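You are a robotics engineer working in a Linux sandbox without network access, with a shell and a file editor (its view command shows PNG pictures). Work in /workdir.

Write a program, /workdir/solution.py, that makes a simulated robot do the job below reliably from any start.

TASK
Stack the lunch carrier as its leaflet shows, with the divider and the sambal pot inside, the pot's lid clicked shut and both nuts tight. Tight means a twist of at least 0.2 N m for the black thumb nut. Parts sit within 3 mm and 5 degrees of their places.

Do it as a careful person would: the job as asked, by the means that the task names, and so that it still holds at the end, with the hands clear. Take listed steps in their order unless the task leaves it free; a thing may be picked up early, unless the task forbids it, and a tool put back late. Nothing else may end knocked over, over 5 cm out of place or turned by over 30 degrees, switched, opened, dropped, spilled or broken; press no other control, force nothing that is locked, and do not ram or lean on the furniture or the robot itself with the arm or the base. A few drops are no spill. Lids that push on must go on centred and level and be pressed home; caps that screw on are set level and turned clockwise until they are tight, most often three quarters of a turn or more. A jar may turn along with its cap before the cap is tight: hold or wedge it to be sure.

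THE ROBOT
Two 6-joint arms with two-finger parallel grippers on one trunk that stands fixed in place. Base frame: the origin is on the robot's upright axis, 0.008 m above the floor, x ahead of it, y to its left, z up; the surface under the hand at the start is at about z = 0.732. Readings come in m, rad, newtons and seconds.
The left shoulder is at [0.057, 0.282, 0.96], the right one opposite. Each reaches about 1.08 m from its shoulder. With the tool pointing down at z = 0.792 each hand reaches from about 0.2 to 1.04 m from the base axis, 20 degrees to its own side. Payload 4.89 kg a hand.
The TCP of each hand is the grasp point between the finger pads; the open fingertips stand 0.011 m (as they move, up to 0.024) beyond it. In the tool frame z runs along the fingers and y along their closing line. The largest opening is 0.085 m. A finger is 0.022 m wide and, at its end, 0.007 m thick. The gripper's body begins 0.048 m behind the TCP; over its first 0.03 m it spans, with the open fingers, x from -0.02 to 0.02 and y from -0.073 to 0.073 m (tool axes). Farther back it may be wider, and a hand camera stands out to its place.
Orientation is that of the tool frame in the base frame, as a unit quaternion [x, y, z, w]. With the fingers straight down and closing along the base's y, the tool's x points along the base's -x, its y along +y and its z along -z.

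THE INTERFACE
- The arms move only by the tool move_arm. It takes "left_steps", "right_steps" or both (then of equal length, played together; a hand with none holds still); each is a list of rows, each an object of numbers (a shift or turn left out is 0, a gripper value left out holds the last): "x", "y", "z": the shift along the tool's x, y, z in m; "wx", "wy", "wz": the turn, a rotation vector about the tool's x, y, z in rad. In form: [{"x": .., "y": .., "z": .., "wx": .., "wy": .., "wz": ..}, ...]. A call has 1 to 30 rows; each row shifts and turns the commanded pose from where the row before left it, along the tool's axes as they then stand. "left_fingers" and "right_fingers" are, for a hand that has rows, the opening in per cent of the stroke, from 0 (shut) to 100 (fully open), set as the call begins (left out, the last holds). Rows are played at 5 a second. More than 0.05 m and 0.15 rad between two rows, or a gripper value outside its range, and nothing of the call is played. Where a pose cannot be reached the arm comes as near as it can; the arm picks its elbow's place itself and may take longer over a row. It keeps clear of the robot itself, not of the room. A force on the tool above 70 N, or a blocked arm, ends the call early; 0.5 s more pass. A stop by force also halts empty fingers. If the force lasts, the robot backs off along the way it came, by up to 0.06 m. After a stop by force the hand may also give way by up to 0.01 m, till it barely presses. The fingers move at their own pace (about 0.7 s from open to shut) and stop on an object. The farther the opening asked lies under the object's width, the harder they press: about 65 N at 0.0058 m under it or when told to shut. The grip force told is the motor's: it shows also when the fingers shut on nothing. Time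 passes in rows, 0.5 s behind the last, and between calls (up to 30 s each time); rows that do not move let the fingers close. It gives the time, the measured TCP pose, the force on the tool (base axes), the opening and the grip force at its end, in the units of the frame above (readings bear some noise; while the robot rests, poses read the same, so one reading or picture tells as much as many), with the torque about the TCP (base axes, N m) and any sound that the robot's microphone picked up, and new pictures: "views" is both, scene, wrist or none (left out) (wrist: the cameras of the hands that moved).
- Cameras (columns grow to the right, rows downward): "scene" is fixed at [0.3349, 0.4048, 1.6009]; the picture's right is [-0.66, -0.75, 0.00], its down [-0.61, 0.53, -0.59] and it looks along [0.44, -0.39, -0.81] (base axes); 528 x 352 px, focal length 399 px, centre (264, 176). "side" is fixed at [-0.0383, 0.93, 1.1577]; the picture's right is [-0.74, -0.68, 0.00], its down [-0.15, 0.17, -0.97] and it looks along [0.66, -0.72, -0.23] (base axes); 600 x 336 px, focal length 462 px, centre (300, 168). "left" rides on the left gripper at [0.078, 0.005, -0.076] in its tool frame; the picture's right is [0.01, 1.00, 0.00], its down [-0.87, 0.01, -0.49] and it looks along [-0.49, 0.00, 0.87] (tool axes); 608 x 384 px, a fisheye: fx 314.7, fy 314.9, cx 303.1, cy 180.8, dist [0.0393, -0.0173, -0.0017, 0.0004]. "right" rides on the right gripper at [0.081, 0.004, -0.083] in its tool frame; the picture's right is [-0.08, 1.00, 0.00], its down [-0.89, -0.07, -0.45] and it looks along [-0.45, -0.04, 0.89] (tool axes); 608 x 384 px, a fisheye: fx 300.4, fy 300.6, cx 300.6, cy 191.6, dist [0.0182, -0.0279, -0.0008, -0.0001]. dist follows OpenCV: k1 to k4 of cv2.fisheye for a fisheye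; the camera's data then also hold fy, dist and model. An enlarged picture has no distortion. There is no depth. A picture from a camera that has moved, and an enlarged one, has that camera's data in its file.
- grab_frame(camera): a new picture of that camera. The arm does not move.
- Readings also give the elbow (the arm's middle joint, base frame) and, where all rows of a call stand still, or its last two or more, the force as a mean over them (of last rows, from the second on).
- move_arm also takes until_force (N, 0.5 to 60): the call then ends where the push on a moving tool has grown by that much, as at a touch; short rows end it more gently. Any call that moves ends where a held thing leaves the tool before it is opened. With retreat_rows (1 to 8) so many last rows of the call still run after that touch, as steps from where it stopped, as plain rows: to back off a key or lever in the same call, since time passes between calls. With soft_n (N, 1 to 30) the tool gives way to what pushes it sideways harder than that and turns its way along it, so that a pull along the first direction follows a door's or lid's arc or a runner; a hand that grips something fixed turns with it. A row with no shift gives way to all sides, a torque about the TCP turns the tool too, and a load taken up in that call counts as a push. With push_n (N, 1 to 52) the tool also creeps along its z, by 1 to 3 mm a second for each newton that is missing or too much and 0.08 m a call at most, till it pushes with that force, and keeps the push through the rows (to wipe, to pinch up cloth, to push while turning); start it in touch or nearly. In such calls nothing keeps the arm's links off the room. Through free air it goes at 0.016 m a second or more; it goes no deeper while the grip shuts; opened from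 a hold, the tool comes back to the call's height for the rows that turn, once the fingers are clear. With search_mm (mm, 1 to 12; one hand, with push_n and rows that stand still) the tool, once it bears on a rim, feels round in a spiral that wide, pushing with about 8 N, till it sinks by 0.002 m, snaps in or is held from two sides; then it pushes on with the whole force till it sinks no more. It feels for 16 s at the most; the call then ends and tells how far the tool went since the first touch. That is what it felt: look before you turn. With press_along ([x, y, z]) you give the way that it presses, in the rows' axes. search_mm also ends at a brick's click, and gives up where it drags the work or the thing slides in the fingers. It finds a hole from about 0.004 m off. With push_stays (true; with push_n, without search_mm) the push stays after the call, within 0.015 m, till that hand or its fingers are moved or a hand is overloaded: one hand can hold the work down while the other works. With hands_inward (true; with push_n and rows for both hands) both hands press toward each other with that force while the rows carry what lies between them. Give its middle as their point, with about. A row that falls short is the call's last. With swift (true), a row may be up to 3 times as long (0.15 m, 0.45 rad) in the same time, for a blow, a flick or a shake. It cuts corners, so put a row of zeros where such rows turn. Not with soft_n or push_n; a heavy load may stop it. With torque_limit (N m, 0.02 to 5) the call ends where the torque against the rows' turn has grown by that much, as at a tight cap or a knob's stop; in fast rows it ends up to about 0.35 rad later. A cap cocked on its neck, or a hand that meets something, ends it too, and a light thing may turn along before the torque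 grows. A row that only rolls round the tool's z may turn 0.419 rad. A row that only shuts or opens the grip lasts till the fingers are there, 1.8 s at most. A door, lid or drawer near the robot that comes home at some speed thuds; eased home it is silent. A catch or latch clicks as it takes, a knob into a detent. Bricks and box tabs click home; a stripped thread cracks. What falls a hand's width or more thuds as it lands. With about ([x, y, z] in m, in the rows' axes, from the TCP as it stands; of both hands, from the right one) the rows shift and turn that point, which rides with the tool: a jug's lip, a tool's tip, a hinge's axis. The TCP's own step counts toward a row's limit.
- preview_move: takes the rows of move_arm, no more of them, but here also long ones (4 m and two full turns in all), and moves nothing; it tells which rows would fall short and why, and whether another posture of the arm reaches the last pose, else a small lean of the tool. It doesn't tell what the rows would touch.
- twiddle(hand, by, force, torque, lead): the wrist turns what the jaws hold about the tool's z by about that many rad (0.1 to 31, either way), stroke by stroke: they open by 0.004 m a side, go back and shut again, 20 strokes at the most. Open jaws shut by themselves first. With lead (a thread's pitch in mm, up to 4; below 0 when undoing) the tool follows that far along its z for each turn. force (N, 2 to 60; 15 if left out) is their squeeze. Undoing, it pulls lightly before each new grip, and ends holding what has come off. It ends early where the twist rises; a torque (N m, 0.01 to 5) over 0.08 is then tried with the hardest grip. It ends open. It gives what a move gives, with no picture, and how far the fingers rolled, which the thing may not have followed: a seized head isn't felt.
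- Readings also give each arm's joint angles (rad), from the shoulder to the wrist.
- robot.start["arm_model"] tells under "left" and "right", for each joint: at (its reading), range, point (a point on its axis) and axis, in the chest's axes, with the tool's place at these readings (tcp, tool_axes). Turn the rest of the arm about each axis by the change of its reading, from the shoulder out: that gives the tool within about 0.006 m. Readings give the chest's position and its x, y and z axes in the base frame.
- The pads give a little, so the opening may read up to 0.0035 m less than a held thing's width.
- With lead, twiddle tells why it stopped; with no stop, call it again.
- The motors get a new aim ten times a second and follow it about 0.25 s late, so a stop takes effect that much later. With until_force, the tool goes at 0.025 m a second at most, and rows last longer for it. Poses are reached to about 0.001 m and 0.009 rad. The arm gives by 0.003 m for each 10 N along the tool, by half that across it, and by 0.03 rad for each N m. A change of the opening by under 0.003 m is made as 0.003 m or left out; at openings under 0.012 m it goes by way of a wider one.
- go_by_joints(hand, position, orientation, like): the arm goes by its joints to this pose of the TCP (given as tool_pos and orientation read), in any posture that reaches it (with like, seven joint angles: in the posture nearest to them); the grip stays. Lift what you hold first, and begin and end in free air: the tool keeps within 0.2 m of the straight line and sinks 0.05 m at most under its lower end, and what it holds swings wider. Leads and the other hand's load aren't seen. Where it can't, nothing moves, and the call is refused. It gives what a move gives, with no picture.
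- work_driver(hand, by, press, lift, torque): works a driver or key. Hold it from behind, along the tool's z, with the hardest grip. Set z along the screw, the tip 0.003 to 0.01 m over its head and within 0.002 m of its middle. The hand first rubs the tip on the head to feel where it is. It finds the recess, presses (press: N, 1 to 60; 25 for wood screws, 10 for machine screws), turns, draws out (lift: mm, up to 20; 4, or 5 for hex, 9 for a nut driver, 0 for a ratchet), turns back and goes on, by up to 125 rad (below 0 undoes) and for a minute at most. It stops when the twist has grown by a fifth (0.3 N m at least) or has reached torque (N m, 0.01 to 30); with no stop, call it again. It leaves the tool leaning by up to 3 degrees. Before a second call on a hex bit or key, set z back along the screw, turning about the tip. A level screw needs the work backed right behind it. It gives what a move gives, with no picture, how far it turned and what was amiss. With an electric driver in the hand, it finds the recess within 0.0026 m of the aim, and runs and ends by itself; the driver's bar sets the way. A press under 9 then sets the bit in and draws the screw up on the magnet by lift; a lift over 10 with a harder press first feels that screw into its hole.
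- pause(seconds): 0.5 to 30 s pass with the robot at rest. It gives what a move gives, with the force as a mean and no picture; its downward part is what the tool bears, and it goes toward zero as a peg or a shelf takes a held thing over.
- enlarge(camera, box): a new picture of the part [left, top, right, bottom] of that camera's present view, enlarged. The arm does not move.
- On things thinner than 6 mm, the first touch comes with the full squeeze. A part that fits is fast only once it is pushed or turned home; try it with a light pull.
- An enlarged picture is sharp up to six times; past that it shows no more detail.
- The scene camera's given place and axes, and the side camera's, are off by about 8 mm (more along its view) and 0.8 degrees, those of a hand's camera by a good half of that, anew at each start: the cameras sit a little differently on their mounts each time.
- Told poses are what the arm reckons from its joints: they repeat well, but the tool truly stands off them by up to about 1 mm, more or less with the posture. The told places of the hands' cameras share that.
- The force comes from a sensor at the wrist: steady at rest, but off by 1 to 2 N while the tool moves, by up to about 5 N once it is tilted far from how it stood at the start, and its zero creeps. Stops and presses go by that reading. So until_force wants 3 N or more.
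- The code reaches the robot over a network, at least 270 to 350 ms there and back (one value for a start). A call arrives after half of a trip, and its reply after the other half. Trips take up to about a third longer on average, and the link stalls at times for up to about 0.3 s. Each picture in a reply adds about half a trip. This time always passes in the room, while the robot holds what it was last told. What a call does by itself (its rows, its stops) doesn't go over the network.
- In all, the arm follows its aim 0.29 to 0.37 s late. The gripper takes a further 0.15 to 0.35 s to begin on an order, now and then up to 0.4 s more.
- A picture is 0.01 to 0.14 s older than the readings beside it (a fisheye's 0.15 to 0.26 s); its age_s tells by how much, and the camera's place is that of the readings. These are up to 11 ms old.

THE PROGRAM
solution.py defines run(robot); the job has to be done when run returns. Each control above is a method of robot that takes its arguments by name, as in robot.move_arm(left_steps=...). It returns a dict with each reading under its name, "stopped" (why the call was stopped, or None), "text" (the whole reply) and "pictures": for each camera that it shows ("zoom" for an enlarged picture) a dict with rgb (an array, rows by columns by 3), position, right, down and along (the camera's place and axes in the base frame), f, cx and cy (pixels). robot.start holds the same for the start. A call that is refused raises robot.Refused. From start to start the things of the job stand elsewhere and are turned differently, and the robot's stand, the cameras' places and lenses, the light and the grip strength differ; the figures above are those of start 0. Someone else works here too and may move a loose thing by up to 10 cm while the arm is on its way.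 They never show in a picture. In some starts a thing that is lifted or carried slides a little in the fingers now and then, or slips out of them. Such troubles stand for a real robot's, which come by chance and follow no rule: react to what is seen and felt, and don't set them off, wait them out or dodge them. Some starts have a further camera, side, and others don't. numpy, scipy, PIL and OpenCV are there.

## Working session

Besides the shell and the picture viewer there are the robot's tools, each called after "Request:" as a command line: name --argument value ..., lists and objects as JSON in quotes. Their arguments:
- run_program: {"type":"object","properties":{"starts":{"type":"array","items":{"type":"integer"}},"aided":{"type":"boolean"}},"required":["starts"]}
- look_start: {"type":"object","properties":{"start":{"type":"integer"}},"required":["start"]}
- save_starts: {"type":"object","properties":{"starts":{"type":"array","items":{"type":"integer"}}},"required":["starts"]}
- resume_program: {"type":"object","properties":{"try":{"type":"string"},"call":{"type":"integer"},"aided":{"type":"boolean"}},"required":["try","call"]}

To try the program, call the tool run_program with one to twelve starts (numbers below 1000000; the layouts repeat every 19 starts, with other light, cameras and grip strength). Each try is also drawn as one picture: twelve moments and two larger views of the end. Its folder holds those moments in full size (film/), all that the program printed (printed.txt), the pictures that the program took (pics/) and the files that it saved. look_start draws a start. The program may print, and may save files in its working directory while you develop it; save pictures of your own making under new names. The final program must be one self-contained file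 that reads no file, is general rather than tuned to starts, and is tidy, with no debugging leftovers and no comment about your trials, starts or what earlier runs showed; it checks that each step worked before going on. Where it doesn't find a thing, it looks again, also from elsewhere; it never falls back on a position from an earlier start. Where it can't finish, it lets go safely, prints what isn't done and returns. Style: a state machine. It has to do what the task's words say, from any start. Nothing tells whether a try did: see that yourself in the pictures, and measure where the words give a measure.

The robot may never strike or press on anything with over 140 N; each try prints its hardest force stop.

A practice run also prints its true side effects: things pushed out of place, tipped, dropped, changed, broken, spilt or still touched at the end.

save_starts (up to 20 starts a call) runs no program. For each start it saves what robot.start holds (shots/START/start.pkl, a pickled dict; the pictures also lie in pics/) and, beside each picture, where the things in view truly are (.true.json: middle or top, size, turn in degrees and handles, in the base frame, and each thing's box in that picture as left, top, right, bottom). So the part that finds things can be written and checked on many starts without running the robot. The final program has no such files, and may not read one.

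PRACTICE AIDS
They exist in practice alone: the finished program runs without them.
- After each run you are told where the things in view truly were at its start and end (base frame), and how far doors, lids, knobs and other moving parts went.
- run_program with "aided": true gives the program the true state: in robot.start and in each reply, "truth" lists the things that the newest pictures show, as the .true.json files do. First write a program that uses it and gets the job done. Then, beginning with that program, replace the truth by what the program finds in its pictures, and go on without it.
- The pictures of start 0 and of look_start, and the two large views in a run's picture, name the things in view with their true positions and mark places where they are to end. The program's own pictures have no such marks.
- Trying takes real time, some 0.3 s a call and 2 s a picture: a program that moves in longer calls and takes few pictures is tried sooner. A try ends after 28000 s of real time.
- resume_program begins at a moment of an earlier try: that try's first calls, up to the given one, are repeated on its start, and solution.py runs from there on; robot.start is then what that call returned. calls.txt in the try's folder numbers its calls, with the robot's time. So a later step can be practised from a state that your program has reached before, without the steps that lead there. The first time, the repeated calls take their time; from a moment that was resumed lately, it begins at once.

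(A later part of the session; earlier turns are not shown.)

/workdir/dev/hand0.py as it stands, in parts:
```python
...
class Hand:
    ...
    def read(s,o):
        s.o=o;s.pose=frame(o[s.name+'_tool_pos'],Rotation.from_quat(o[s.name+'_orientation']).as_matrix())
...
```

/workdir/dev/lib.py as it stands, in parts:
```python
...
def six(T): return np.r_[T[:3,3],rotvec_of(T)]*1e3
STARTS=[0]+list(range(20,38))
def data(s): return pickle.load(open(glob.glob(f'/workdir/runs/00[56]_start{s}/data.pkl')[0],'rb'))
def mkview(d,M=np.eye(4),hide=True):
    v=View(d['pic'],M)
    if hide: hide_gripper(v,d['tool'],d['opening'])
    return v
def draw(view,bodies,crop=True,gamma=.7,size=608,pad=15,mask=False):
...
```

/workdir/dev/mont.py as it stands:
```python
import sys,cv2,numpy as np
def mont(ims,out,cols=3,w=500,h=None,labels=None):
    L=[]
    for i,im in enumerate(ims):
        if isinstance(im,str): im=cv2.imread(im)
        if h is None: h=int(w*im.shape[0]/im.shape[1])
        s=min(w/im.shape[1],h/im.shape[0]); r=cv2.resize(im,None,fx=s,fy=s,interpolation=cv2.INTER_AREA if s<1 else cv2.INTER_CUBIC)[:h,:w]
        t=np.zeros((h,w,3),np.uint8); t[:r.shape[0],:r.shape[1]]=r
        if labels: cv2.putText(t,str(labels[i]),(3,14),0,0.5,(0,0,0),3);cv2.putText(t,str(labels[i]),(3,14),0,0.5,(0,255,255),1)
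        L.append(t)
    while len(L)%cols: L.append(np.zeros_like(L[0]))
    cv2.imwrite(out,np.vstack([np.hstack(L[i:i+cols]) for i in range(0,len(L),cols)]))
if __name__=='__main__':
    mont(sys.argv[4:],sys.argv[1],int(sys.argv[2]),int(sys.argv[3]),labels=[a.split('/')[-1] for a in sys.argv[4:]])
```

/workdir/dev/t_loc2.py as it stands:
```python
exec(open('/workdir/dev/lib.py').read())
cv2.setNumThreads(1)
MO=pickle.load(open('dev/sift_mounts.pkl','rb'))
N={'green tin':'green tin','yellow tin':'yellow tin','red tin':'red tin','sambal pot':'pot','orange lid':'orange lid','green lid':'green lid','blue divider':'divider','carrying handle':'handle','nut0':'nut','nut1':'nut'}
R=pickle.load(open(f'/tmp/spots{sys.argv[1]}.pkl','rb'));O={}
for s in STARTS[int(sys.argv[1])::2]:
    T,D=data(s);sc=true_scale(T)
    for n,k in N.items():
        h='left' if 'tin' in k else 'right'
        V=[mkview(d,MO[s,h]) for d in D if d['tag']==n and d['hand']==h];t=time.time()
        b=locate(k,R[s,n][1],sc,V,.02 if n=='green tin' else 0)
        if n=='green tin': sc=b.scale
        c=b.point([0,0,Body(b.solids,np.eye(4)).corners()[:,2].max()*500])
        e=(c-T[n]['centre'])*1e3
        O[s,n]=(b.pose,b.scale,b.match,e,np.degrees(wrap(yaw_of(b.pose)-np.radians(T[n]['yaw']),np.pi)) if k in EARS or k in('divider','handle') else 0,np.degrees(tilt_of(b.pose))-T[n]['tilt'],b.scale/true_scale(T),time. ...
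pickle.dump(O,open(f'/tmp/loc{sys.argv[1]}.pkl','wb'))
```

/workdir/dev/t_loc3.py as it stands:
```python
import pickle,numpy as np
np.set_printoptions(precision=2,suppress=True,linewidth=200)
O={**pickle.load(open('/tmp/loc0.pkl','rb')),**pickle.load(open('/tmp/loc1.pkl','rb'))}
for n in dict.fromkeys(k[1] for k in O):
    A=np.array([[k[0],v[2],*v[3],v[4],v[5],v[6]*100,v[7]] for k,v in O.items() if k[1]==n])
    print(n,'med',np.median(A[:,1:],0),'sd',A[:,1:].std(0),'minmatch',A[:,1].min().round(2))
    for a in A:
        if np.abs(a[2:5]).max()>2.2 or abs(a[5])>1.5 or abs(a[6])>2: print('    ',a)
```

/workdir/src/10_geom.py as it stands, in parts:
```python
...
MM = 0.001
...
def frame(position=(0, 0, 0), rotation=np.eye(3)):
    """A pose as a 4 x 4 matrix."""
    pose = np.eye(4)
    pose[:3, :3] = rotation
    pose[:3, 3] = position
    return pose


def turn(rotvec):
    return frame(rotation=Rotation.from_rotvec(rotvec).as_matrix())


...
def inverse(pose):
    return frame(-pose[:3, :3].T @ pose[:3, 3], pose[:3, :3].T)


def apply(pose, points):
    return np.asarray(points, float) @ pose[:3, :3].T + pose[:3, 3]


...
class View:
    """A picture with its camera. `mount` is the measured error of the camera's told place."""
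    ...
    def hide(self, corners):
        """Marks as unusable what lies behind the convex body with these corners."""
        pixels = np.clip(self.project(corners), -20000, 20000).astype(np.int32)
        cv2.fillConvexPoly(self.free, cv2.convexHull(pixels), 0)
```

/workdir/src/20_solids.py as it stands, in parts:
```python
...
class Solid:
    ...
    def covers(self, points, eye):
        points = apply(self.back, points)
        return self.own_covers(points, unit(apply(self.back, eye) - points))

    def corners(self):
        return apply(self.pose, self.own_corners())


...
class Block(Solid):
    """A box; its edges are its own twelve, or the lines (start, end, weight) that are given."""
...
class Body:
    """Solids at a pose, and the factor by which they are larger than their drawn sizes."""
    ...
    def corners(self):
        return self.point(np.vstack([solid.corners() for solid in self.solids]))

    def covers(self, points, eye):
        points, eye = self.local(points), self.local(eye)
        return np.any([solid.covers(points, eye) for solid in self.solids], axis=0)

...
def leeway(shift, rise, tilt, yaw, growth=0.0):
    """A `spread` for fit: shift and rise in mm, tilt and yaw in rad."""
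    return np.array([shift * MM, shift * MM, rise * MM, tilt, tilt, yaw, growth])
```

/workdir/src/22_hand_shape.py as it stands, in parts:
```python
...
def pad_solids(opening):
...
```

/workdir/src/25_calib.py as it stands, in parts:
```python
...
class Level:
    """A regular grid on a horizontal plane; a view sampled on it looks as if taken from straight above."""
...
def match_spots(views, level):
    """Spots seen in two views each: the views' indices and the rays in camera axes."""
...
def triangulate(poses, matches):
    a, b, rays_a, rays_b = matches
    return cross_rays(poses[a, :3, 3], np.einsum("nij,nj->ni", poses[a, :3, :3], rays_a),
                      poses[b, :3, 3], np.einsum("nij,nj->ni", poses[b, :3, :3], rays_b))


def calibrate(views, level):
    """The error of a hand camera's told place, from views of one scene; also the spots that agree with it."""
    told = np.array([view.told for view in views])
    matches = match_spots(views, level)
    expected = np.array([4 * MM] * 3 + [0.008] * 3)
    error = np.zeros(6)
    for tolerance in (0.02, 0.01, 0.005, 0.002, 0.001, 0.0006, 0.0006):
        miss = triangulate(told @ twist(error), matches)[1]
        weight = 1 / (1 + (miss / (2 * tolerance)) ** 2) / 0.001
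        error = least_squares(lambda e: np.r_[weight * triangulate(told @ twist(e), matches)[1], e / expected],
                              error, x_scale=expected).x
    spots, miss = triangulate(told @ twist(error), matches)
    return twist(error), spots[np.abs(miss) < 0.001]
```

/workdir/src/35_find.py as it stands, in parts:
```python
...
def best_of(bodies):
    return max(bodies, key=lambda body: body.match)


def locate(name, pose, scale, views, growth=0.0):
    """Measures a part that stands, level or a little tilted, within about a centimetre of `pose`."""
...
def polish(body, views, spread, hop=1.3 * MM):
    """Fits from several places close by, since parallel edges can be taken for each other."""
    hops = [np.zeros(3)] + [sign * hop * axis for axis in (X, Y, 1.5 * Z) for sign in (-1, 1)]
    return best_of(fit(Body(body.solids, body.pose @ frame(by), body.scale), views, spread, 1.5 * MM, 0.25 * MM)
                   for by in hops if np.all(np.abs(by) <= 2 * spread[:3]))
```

```bash
cd /workdir && export OMP_NUM_THREADS=1 OPENBLAS_NUM_THREADS=1 && cat > /tmp/a.py <<'E'
exec(open('/workdir/dev/lib.py').read())
MO=pickle.load(open('dev/sift_mounts.pkl','rb'))
O={**pickle.load(open('/tmp/loc0.pkl','rb')),**pickle.load(open('/tmp/loc1.pkl','rb'))}
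for s in STARTS:
    T,D=data(s);line=f'{s:2d}'
    for h,ns in (('left',['yellow tin','red tin']),('right',['nut0','nut1','carrying handle','orange lid','sambal pot'])):
        d=[d for d in D if d['tag']=='finger' and d['hand']==h][0]; v=mkview(d,MO[s,h],False)
        b=polish(Body(pad_solids(FULL_OPENING),d['tool']),[v],leeway(2,2,0,0))
        e=np.mean([O[s,n][3] for n in ns],0)
        line+=f" | {b.match:.2f} {(b.position-d['tool'][:3,3])*1e3} err {e}"
    print(line,round(O[s,'nut0'][6]*100,2))
E
python /tmp/a.py
```

```text
 0 | 0.94 [-0.38 -0.16 -0.59] err [-0.13  0.1  -1.2 ] | 0.93 [-0.31  0.82 -1.68] err [-0.69  1.35 -0.1 ] 99.65
20 | 0.94 [ 0.42 -0.19 -0.28] err [ 0.8 -0.1 -0.5] | 0.94 [ 0.43 -0.54  1.01] err [ 0.42 -0.43  2.18] 99.96
21 | 0.94 [-0.2   0.18 -0.36] err [ 0.58 -0.13  0.49] | 0.95 [-0.1   0.19  0.2 ] err [-0.58  0.34  1.18] 99.63
22 | 0.97 [ 0.02  0.43 -0.63] err [-0.75 -0.3  -1.23] | 0.97 [-0.4   0.36 -0.65] err [-0.52  0.7   0.4 ] 99.85
23 | 0.97 [ 0.18  0.34 -0.08] err [ 0.76  0.13 -0.53] | 0.98 [-0.51  0.15 -1.33] err [-0.34  0.37 -0.83] 100.02
24 | 0.98 [ 0.25 -0.1  -0.34] err [ 0.12  0.   -1.11] | 0.97 [-0.11  0.04 -0.1 ] err [-0.57 -0.33  0.91] 99.68
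25 | 0.96 [ 0.12 -0.31 -0.21] err [-0.02 -0.77 -1.95] | 0.94 [ 0.39 -0.07 -0.11] err [ 0.6   1.08 -0.18] 100.26
26 | 0.98 [ 0.1   0.46 -0.46] err [-0.91  0.65 -1.8 ] | 0.98 [-0.19 -0.07 -0.09] err [-0.32  0.44  0.28] 100.1
27 | 0.96 [-0.36 -0.51 -0.46] err [-0.18 -0.17 -1.63] | 0.91 [ 0.15 -1.03  0.42] err [-1.11 -0.68  1.7 ] 99.82
28 | 0.97 [ 0.69 -0.12 -0.14] err [ 0.26  0.4  -0.01] | 0.95 [0.2  0.81 0.79] err [-0.02  0.38  2.47] 99.54
29 | 0.95 [-0.43  0.48 -0.05] err [-0.46  0.75 -0.7 ] | 0.97 [ 0.55 -0.7  -0.38] err [0.29 0.17 0.15] 100.13
30 | 0.98 [-0.06  0.14  0.09] err [-0.18  1.1  -1.39] | 0.93 [-0.03  1.13 -0.87] err [-0.45  1.49 -0.56] 99.83
31 | 0.97 [0.02 0.14 0.06] err [ 0.09  0.78 -0.37] | 0.97 [-0.11 -0.49 -0.56] err [-0.05 -1.04 -0.  ] 99.9
32 | 0.96 [ 0.05  0.1  -0.39] err [ 0.26  0.05 -0.91] | 0.99 [ 0.74 -0.22 -0.1 ] err [-0.04 -0.5   1.03] 99.78
33 | 0.94 [0.25 0.43 0.53] err [ 1.24  0.42 -0.24] | 0.96 [-0.03  0.43  0.07] err [-0.36  0.25  1.22] 99.7
34 | 0.97 [ 0.4  0.7 -0.7] err [-0.34  0.51 -1.77] | 0.96 [ 0.32 -0.29  0.21] err [0.18 0.5  0.44] 100.04
35 | 0.84 [-0.41 -0.31  0.03] err [ 0.18 -0.1  -1.38] | 0.98 [ 0.47  0.31 -0.5 ] err [ 0.05  0.38 -0.38] 99.85
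36 | 0.94 [-0.41 -0.18  0.1 ] err [-0.66  0.37 -1.35] | 0.94 [ 0.13  0.21 -0.16] err [0.18 0.14 0.33] 99.88
37 | 0.95 [ 0.01  0.46 -0.27] err [-0.41  0.27 -1.27] | 0.94 [ 0.11 -0.55  0.08] err [-0.12  0.27  0.66] 99.93
```

```bash
cd /workdir
cat > /tmp/a.py <<'E'
exec(open('/workdir/dev/lib.py').read())
for s in range(0,20,3):
    o=pickle.load(open(f'shots/{s}/start.pkl','rb')); print(o['chest position'],o['chest axes'][0],o['left_tool_pos'],o['right_tool_pos'],list(o['pictures']))
print([k for k in o]); print(o['arm_model']['right'])
E
python /tmp/a.py; ls runs; ls runs/007_start0/pics | head -40; ls runs/00[1-4]*/pics | grep png | tr '\n' ' '
```

```text
[-0.0001, -0.0001, 0.9599] [1.0, 0.0002, 0.0] [0.7004, 0.2708, 1.0031] [0.6661, -0.1961, 0.9863] ['scene', 'right', 'left', 'side']
[0.0002, 0.0001, 0.96] [1.0, -0.0003, 0.0] [0.6207, 0.2703, 1.0187] [0.6122, -0.2664, 1.0138] ['scene', 'right', 'left', 'side']
[0.0002, -0.0002, 0.96] [1.0, -0.0003, 0.0] [0.6154, 0.153, 1.0941] [0.5717, -0.3456, 1.1015] ['scene', 'right', 'left', 'side']
[-0.0002, -0.0, 0.9599] [1.0, 0.0, 0.0] [0.5552, 0.2752, 1.0996] [0.5919, -0.24, 1.0595] ['scene', 'right', 'left', 'side']
[0.0001, 0.0, 0.9599] [1.0, -0.0004, 0.0] [0.6873, 0.4021, 1.0704] [0.6428, -0.2822, 1.0981] ['scene', 'right', 'left', 'side']
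[-0.0002, 0.0, 0.9601] [1.0, -0.0005, 0.0] [0.566, 0.3156, 1.047] [0.5698, -0.2833, 1.0617] ['scene', 'right', 'left', 'side']
[-0.0001, -0.0001, 0.96] [1.0, -0.0004, 0.0] [0.5, 0.2546, 1.0755] [0.5645, -0.2197, 1.0943] ['scene', 'right', 'left', 'side']
['stopped', 'text', 'time', 'left_tool_pos', 'left_orientation', 'left_force', 'left_wrist_torque', 'left_opening', 'left_grasp_force', 'left_joint angles', 'left_elbow', 'right_tool_pos', 'right_orientation', 'right_force', 'right_wrist_torque', 'right_opening', 'right_grasp_force', 'right_joint angles', 'right_elbow', 'chest position', 'chest axes', 'pictures', 'arm_model']
{'at': [0.12898, 0.08674, 0.0, 1.60413, 1.69122, 1.5708, 0.12881], 'range': [[-2.96706, 2.96706], [-1.65806, 1.95477], [0.0, 0.0], [0.03491, 2.86234], [-1.15192, 4.76475], [-2.96706, 2.96706], [-3.05433, 3.05433]], 'point': [[0.06, -0.42, 0.0], [0.0423, -0.2831, 0.0], [0.0423, -0.2831, 0.0], [0.0956, -0.4083, 0.4234], [0.4816, -0.3583, 0.3764], [0.4652, -0.2324, 0.3764], [0.5644, -0.2195, 0.2764]], 'axis': [[0.0, 0.0, 1.0], [-0.1286, 0.9917, 0.0], [0.0, 0.0, 0.0], [-0.1286, 0.9917, 0.0], [0.1286, -0.9917, 0.0], [-0.9917, -0.1286, -0.0003], [0.0003, 0.0001, -1.0]], 'slides': [False, False, False, False, False, False, False], 'tcp': [0.5645, -0.2195, 0.1344], 'tool_axes': [[-1.0, 0.0, -0.0003], [0.0, 1.0, 0.0001], [0.0003, 0.0001, -1.0]]}
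002_start0
003_start0
004_start0
004_start5
005_start0
005_start20
005_start21
005_start22
005_start23
005_start24
005_start25
005_start26
005_start27
005_start28
006_start29
006_start30
006_start31
006_start32
006_start33
006_start34
006_start35
006_start36
006_start37
007_start0
000_left.json
000_left.png
000_right.json
000_right.png
000_scene.json
000_scene.png
000_side.json
000_side.png
004_zoom.json
004_zoom.png
005_zoom.json
005_zoom.png
010_zoom.json
010_zoom.png
011_zoom.json
011_zoom.png
012_zoom.json
012_zoom.png
015_zoom.json
015_zoom.png
017_zoom.json
017_zoom.png
018_zoom.json
018_zoom.png
023_zoom.json
023_zoom.png
024_zoom.json
024_zoom.png
025_zoom.json
025_zoom.png
026_zoom.json
026_zoom.png
031_zoom.json
031_zoom.png
000_left.png 000_right.png 000_scene.png 000_side.png 002_left.png 003_zoom.png 006_left.png 007_zoom.png 009_left.png 010_zoom.png 014_left.png 015_zoom.png 019_left.png 020_zoom.png 024_right.png 025_zoom.png 027_right.png 029_zoom.png 031_right.png 032_zoom.png 035_right.png 036_zoom.png 038_right.png 039_zoom.png 043_right.png 044_zoom.png 045_right.png 045_scene.png 000_left.png 000_right.png 000_scene.png 000_side.png 047_zoom.png 048_zoom.png 049_zoom.png 050_zoom.png 051_zoom.png 052_right.png 000_left.png 000_right.png 000_scene.png 000_side.png 003_left.png 006_left.png 009_left.png 011_left.png 014_zoom.png 015_left.png 017_zoom.png 018_left.png 021_zoom.png 022_left.png 025_zoom.png 026_left.png 028_zoom.png 029_left.png 032_zoom.png 033_left.png 037_zoom.png 040_zoom.png 044_zoom.png 048_zoom.png 052_zoom.png 057_right.png 059_right.png 062_right.png 065_right.png 067_zoom.png 068_right.png 071_zoom.png 072_right.png 074_zoom.png 075_right.png 078_zoom.png 079_right.png 082_zoom.png 083_right.png 085_zoom.png 086_right.png 091_zoom.png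 094_zoom.png 097_zoom.png 100_zoom.png 102_zoom.png 104_zoom.png 108_zoom.png 112_zoom.png 115_zoom.png 119_zoom.png 122_zoom.png 126_zoom.png 128_zoom.png 130_zoom.png 000_left.png 000_right.png 000_scene.png 000_side.png 003_left.png 006_left.png 008_left.png 011_left.png 013_zoom.png 014_left.png 017_zoom.png 018_left.png 020_zoom.png 021_left.png 024_zoom.png 025_left.png 027_zoom.png 028_left.png 031_zoom.png 032_left.png 036_zoom.png 039_zoom.png 043_zoom.png 047_zoom.png 051_zoom.png 056_right.png 058_right.png 061_right.png 063_right.png 066_zoom.png 067_right.png 069_zoom.png 070_right.png 073_zoom.png 074_right.png 076_zoom.png 077_right.png 080_zoom.png 081_right.png 084_zoom.png 085_right.png 090_zoom.png 092_zoom.png 096_zoom.png 098_zoom.png 102_zoom.png 104_zoom.png 107_zoom.png 109_zoom.png 113_zoom.png 116_zoom.png 120_zoom.png 123_zoom.png 125_zoom.png 128_zoom.png 
```

```bash
cd /workdir && cat > /tmp/a.py <<'E'
exec(open('/workdir/dev/lib.py').read())
ims=[]
for s in (0,3,12):
    o=pickle.load(open(f'shots/{s}/start.pkl','rb')); v=View(o['pictures']['side'])
    T=frame(o['left_tool_pos'],Rotation.from_quat(o['left_orientation']).as_matrix())
    b=Body([Block((-38,-42,-48),(38,42,-240),spacing=12),Block((38,-25,-68),(105,25,-135),spacing=6)],T)
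    ims.append(draw(v,[b],size=450,pad=25))
mont(ims,'/tmp/v/a.png',3,450)
E
python /tmp/a.py
```

```text
(no output)
```

View /tmp/v/a.png

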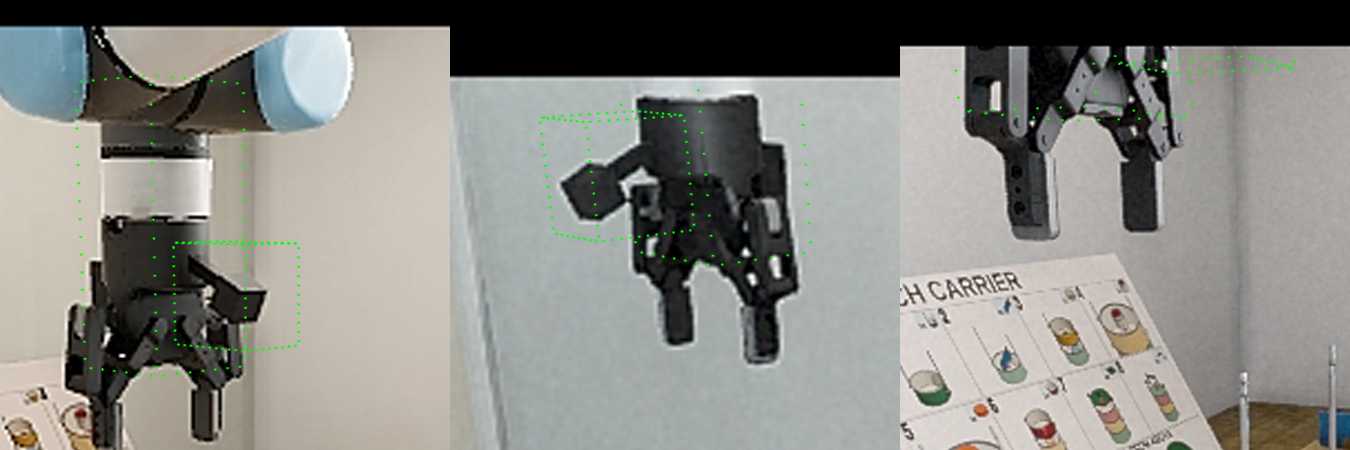

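```bash
cd /workdir && export OMP_NUM_THREADS=1 OPENBLAS_NUM_THREADS=1 && cat > src/22_hand_shape.py <<'E'


# ---------------------------------------------------------------- the gripper's shape (tool axes)

FULL_OPENING = 0.0855


def fingertip(opening):
    """How far the fingertips stand beyond the TCP at this opening."""
    return np.sqrt(0.05715 ** 2 - (opening / 2 - 0.0055) ** 2) - 0.0324


def open_pads():
    """The pads of the open gripper, with the edges that its own camera sees."""
    tip, solids = fingertip(FULL_OPENING) / MM, []
    heel = tip - 37.5
    for side in (-1, 1):
        face, seam, back = side * (FULL_OPENING / 2 / MM + np.array([0, 1.37, 6.6]))
        lines = [((x, y, heel + 1), (x, y, tip - 6), 1) for x, y in ((11, seam), (11, back), (-11, face))]
        lines += [((-6, face, tip), (6, face, tip), 2), ((11, seam, heel), (11, back, heel), 3),
                  ((9.58, seam, tip - 1.42), (9.58, back, tip - 1.42), 3)]
        solids.append(Block((-11, face, heel), (11, back, tip - 8), lines=lines, spacing=1.0))
    return solids


def finger_blocks(opening):
    tip, face = fingertip(opening) / MM, opening / 2 / MM
    blocks = [Block((-38, -45, -48), (38, 45, -70))]
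    for side in (-1, 1):
        blocks += [Block((-11.8, side * (face - 0.6), tip + 0.6), (11.8, side * (face + 8.5), tip - 40)),
                   Block((-10, side * (face + 7), tip - 8), (10, side * (face + 17), tip - 40)),
                   Block((-15, side * (face + 1), tip - 37), (17, side * (face + 26), tip - 50)),
                   Block((-20, side * min(face, 18), tip - 46), (21, side * max(face + 34, 45), -65))]
    return blocks


def hand_blocks(opening):
    """Boxes round the fingers, the knuckles, the wrist and the camera."""
    return finger_blocks(opening) + [Block((-20, -73, -48), (20, 73, -115)), Block((-40, -42, -70), (40, 42, -240)),
                                     Block((38, -24, -68), (105, 28, -135))]


def hide_gripper(view, tool, opening):
    """Marks the parts of a picture that the camera's own gripper covers."""
    for block in finger_blocks(opening):
        view.hide(apply(tool, block.corners() * MM))
E
python - <<'E'
p='src/25_calib.py';s=open(p).read()
s=s[:s.index('def calibrate')]+'''def solve_mount(told, matches, mount_of, expected):
    """The mount, out of those that `mount_of` gives, for which the rays to each spot meet."""
    def misses(error):
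        return triangulate(told @ mount_of(error), matches)[1]

    error = np.zeros(len(expected))
    for tolerance in (0.02, 0.01, 0.005, 0.002, 0.001, 0.0006, 0.0006):
        weight = 1000 / (1 + (misses(error) / (2 * tolerance)) ** 2)
        error = least_squares(lambda e: np.r_[weight * misses(e), e / expected], error, x_scale=expected).x
    return mount_of(error), np.sum(np.abs(misses(error)) < 0.001)


def calibrate(views, level, pad_view, tool):
    """The error of a hand camera's told place, or None if the pictures don't tell it.

    Its turn comes from spots seen in several views, its shift from where it sees the pads of its own gripper."""
    told = np.array([view.told for view in views])
    matches = match_spots(views, level)
    rough, _ = solve_mount(told, matches, twist, np.array([4 * MM] * 3 + [0.008] * 3))
    pad_view.pose = pad_view.told @ rough
    pads = best_of(fit(Body(open_pads(), tool @ frame(depth * MM * Z)), [pad_view], leeway(2, 3, 0, 0), 2.5 * MM)
                   for depth in range(-20, 21, 2))
    pads = polish(pads, [pad_view], leeway(2, 2, 0, 0))
    seen, true = apply(inverse(pad_view.pose), pads.position), apply(inverse(pad_view.told), tool[:3, 3])
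    mount, agreeing = solve_mount(told, matches, lambda e: frame(true) @ turn(e) @ frame(-seen), np.full(3, 0.008))
    log("calibrate", pads.match, agreeing)  #DEV
    return mount if pads.match > 0.7 and agreeing > 60 else None
'''
open(p,'w').write(s)
E
cat > /tmp/a.py <<'E'
exec(open('/workdir/dev/lib.py').read())
cv2.setNumThreads(1)
LG=[]
def log(*a): LG.append(a[1:])
MO={}
for s in STARTS[int(sys.argv[1])::2]:
    T,D=data(s);g=np.array(T['green tin']['centre']);line=f'{s:2d}'
    for h in ('left','right'):
        d=[d for d in D if d['tag']=='finger' and d['hand']==h][0]
        M=[calibrate([mkview(e) for e in D if e['tag'] in tags and e['hand']==h],Level(g-.3,g+.3,.75,.0007),mkview(d,hide=False),d['tool']) for tags in (('spin','cal','green tin'),('spin','green tin'))]
        MO[s,h]=M[1]; line+=f' | {LG[-1][0]:.2f} {LG[-1][1]:5d} {six(inverse(M[0])@M[1]).round(1)}'
    print(line)
pickle.dump(MO,open(f'/tmp/mo{sys.argv[1]}.pkl','wb'))
E
python /tmp/a.py 0 & python /tmp/a.py 1; wait
python -c "
import pickle
pickle.dump({**pickle.load(open('/tmp/mo0.pkl','rb')),**pickle.load(open('/tmp/mo1.pkl','rb'))},open('dev/mounts.pkl','wb'))"
sed -i 's/sift_mounts/mounts/' dev/t_loc2.py; python dev/t_loc2.py 0 & python dev/t_loc2.py 1; wait; python dev/t_loc3.py
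```

```text
20 | 0.94   992 [-0.3 -0.  -0.  -0.4  0.9 -1.9] | 0.91  1285 [ 0.3 -0.1  0.1 -1.5 -1.4  1.7]
22 | 0.98   883 [ 0.2  0.  -0.   0.  -0.6  2. ] | 0.97  1359 [ 0.1  0.  -0.   0.3 -0.3  1.2]
24 | 0.90  1197 [ 0.2 -0.  -0.  -0.5 -0.8  1.7] | 0.96   982 [ 0.1 -0.  -0.   0.1 -0.5  1. ]
26 | 0.99  1793 [ 0.1 -0.   0.  -0.2 -0.7  1.7] | 0.97  1249 [ 0.1  0.  -0.   0.1 -0.4  0.9]
28 | 0.95  1522 [ 0.1 -0.1  0.  -1.  -1.1  1.5] | 0.96  2247 [-0.   0.2 -0.1  1.5  0.7 -0.1]
30 | 0.93  2192 [ 0.4  0.  -0.  -0.  -1.5  2.4] | 0.94  2510 [-0.3  0.3 -0.1  2.7  1.6 -2.3]
32 | 0.96  1697 [ 0.1  0.   0.  -0.1 -0.3  0.5] | 0.96  2958 [ 0.4 -0.1 -0.  -1.  -1.7  2.7]
34 | 0.92  1864 [-0.4  0.1 -0.1  1.4  2.3 -3.1] | 0.98  1623 [-0.3 -0.1 -0.  -0.6  1.  -1.8]
36 | 0.95  1493 [ 0.1 -0.   0.  -0.3 -0.4  0.7] | 0.95  1732 [ 0.   0.  -0.   0.3  0.1  0.1]
 0 | 0.94   850 [0.1 0.  0.  0.7 0.  0. ] | 0.93   846 [ 0.4  0.1 -0.1  0.9 -1.9  4.5]
21 | 0.94  1011 [-0.  -0.1  0.  -0.5 -0.2  0.7] | 0.95   928 [-0.1  0.  -0.   0.3  0.3 -0.5]
23 | 0.97  2154 [ 0.1  0.1 -0.   0.5 -0.2  0.7] | 0.97  2047 [ 0.2 -0.   0.  -0.3 -0.9  2.1]
25 | 0.95  1456 [ 0.1  0.  -0.   0.6 -0.5  1. ] | 0.94  1362 [ 0.   0.  -0.   0.  -0.1  0.1]
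27 | 0.95  2479 [ 0.1 -0.2  0.  -1.1 -0.9  0.7] | 0.95  2406 [ 0.3 -0.1  0.  -1.6 -1.7  1.4]
29 | 0.98   774 [ 0.1  0.2 -0.1  1.2 -0.5  1.3] | 0.97   852 [ 0.1 -0.1  0.  -1.2 -0.4  0.3]
31 | 0.98  1493 [-0.   0.  -0.   0.2  0.3 -0.2] | 0.84  1724 [ 0.4 -0.1  0.1 -0.8 -2.1  3.5]
33 | 0.94   692 [ 0.1 -0.   0.  -0.  -0.2  0.7] | 0.95   756 [ 0.   0.  -0.   0.2  0.1  0.4]
35 | 0.85   988 [ 0.2 -0.   0.  -0.5 -0.9  1.4] | 0.97  1519 [-0.2  0.   0.  -0.2  0.8 -1.3]
37 | 0.96  1507 [ 0.1  0.1 -0.   0.4 -0.2  0.9] | 0.83  1077 [-0.1 -0.1 -0.  -0.8  0.5 -0.1]
green tin med [ 0.76 -0.08 -0.12 -0.04 -0.11  0.   99.86  1.65] sd [0.04 0.66 0.56 0.72 0.32 0.   0.23 0.07] minmatch 0.66
yellow tin med [ 0.77  0.04  0.11 -0.85 -0.11  0.   99.86  1.43] sd [0.04 0.66 0.45 0.69 0.35 0.08 0.23 0.09] minmatch 0.67
red tin med [ 0.78  0.18  0.12 -0.91  0.09  0.   99.86  1.15] sd [0.04 0.59 0.49 0.71 0.3  0.   0.23 0.1 ] minmatch 0.69
sambal pot med [ 0.73  0.03  0.25  0.72  0.    0.   99.86  0.6 ] sd [0.05 0.44 0.63 0.63 0.   0.29 0.23 0.05] minmatch 0.68
orange lid med [ 0.92 -0.16  0.13  0.48  0.    0.   99.86  0.42] sd [0.05 0.48 0.56 0.64 0.   0.   0.23 0.04] minmatch 0.82
green lid med [ 0.78 -0.2   0.27  1.63 -0.    0.   99.86  1.12] sd [0.04 0.5  0.64 0.57 0.34 0.   0.23 0.06] minmatch 0.69
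     [20.    0.69  0.53 -0.1   2.5   0.26  0.   99.95  1.12]
     [28.    0.78 -0.79 -0.59  2.51  0.4   0.   99.49  1.18]
blue divider med [ 0.86 -0.75  0.37  1.21 -0.02  0.   99.86  0.3 ] sd [0.05 0.47 0.56 0.66 0.37 0.   0.23 0.02] minmatch 0.75
     [22.    0.8  -0.82 -0.04  2.32 -0.19  0.   99.68  0.31]
carrying handle med [ 0.8  -0.32  0.2   0.5  -0.16  0.   99.86  0.61] sd [0.03 0.46 0.58 0.53 0.25 0.05 0.23 0.03] minmatch 0.71
nut0 med [ 0.85 -0.26  0.47  1.1   0.    0.   99.86  0.42] sd [0.04 0.46 0.47 0.6  0.   0.   0.23 0.03] minmatch 0.7
     [28.    0.83 -0.1   0.38  2.27  0.    0.   99.49  0.38]
nut1 med [ 0.84 -0.3   0.22  1.04  0.    0.   99.86  0.4 ] sd [0.03 0.5  0.47 0.62 0.   0.   0.23 0.03] minmatch 0.76
     [28.    0.84 -0.12 -0.47  2.36  0.    0.   99.49  0.37]
```

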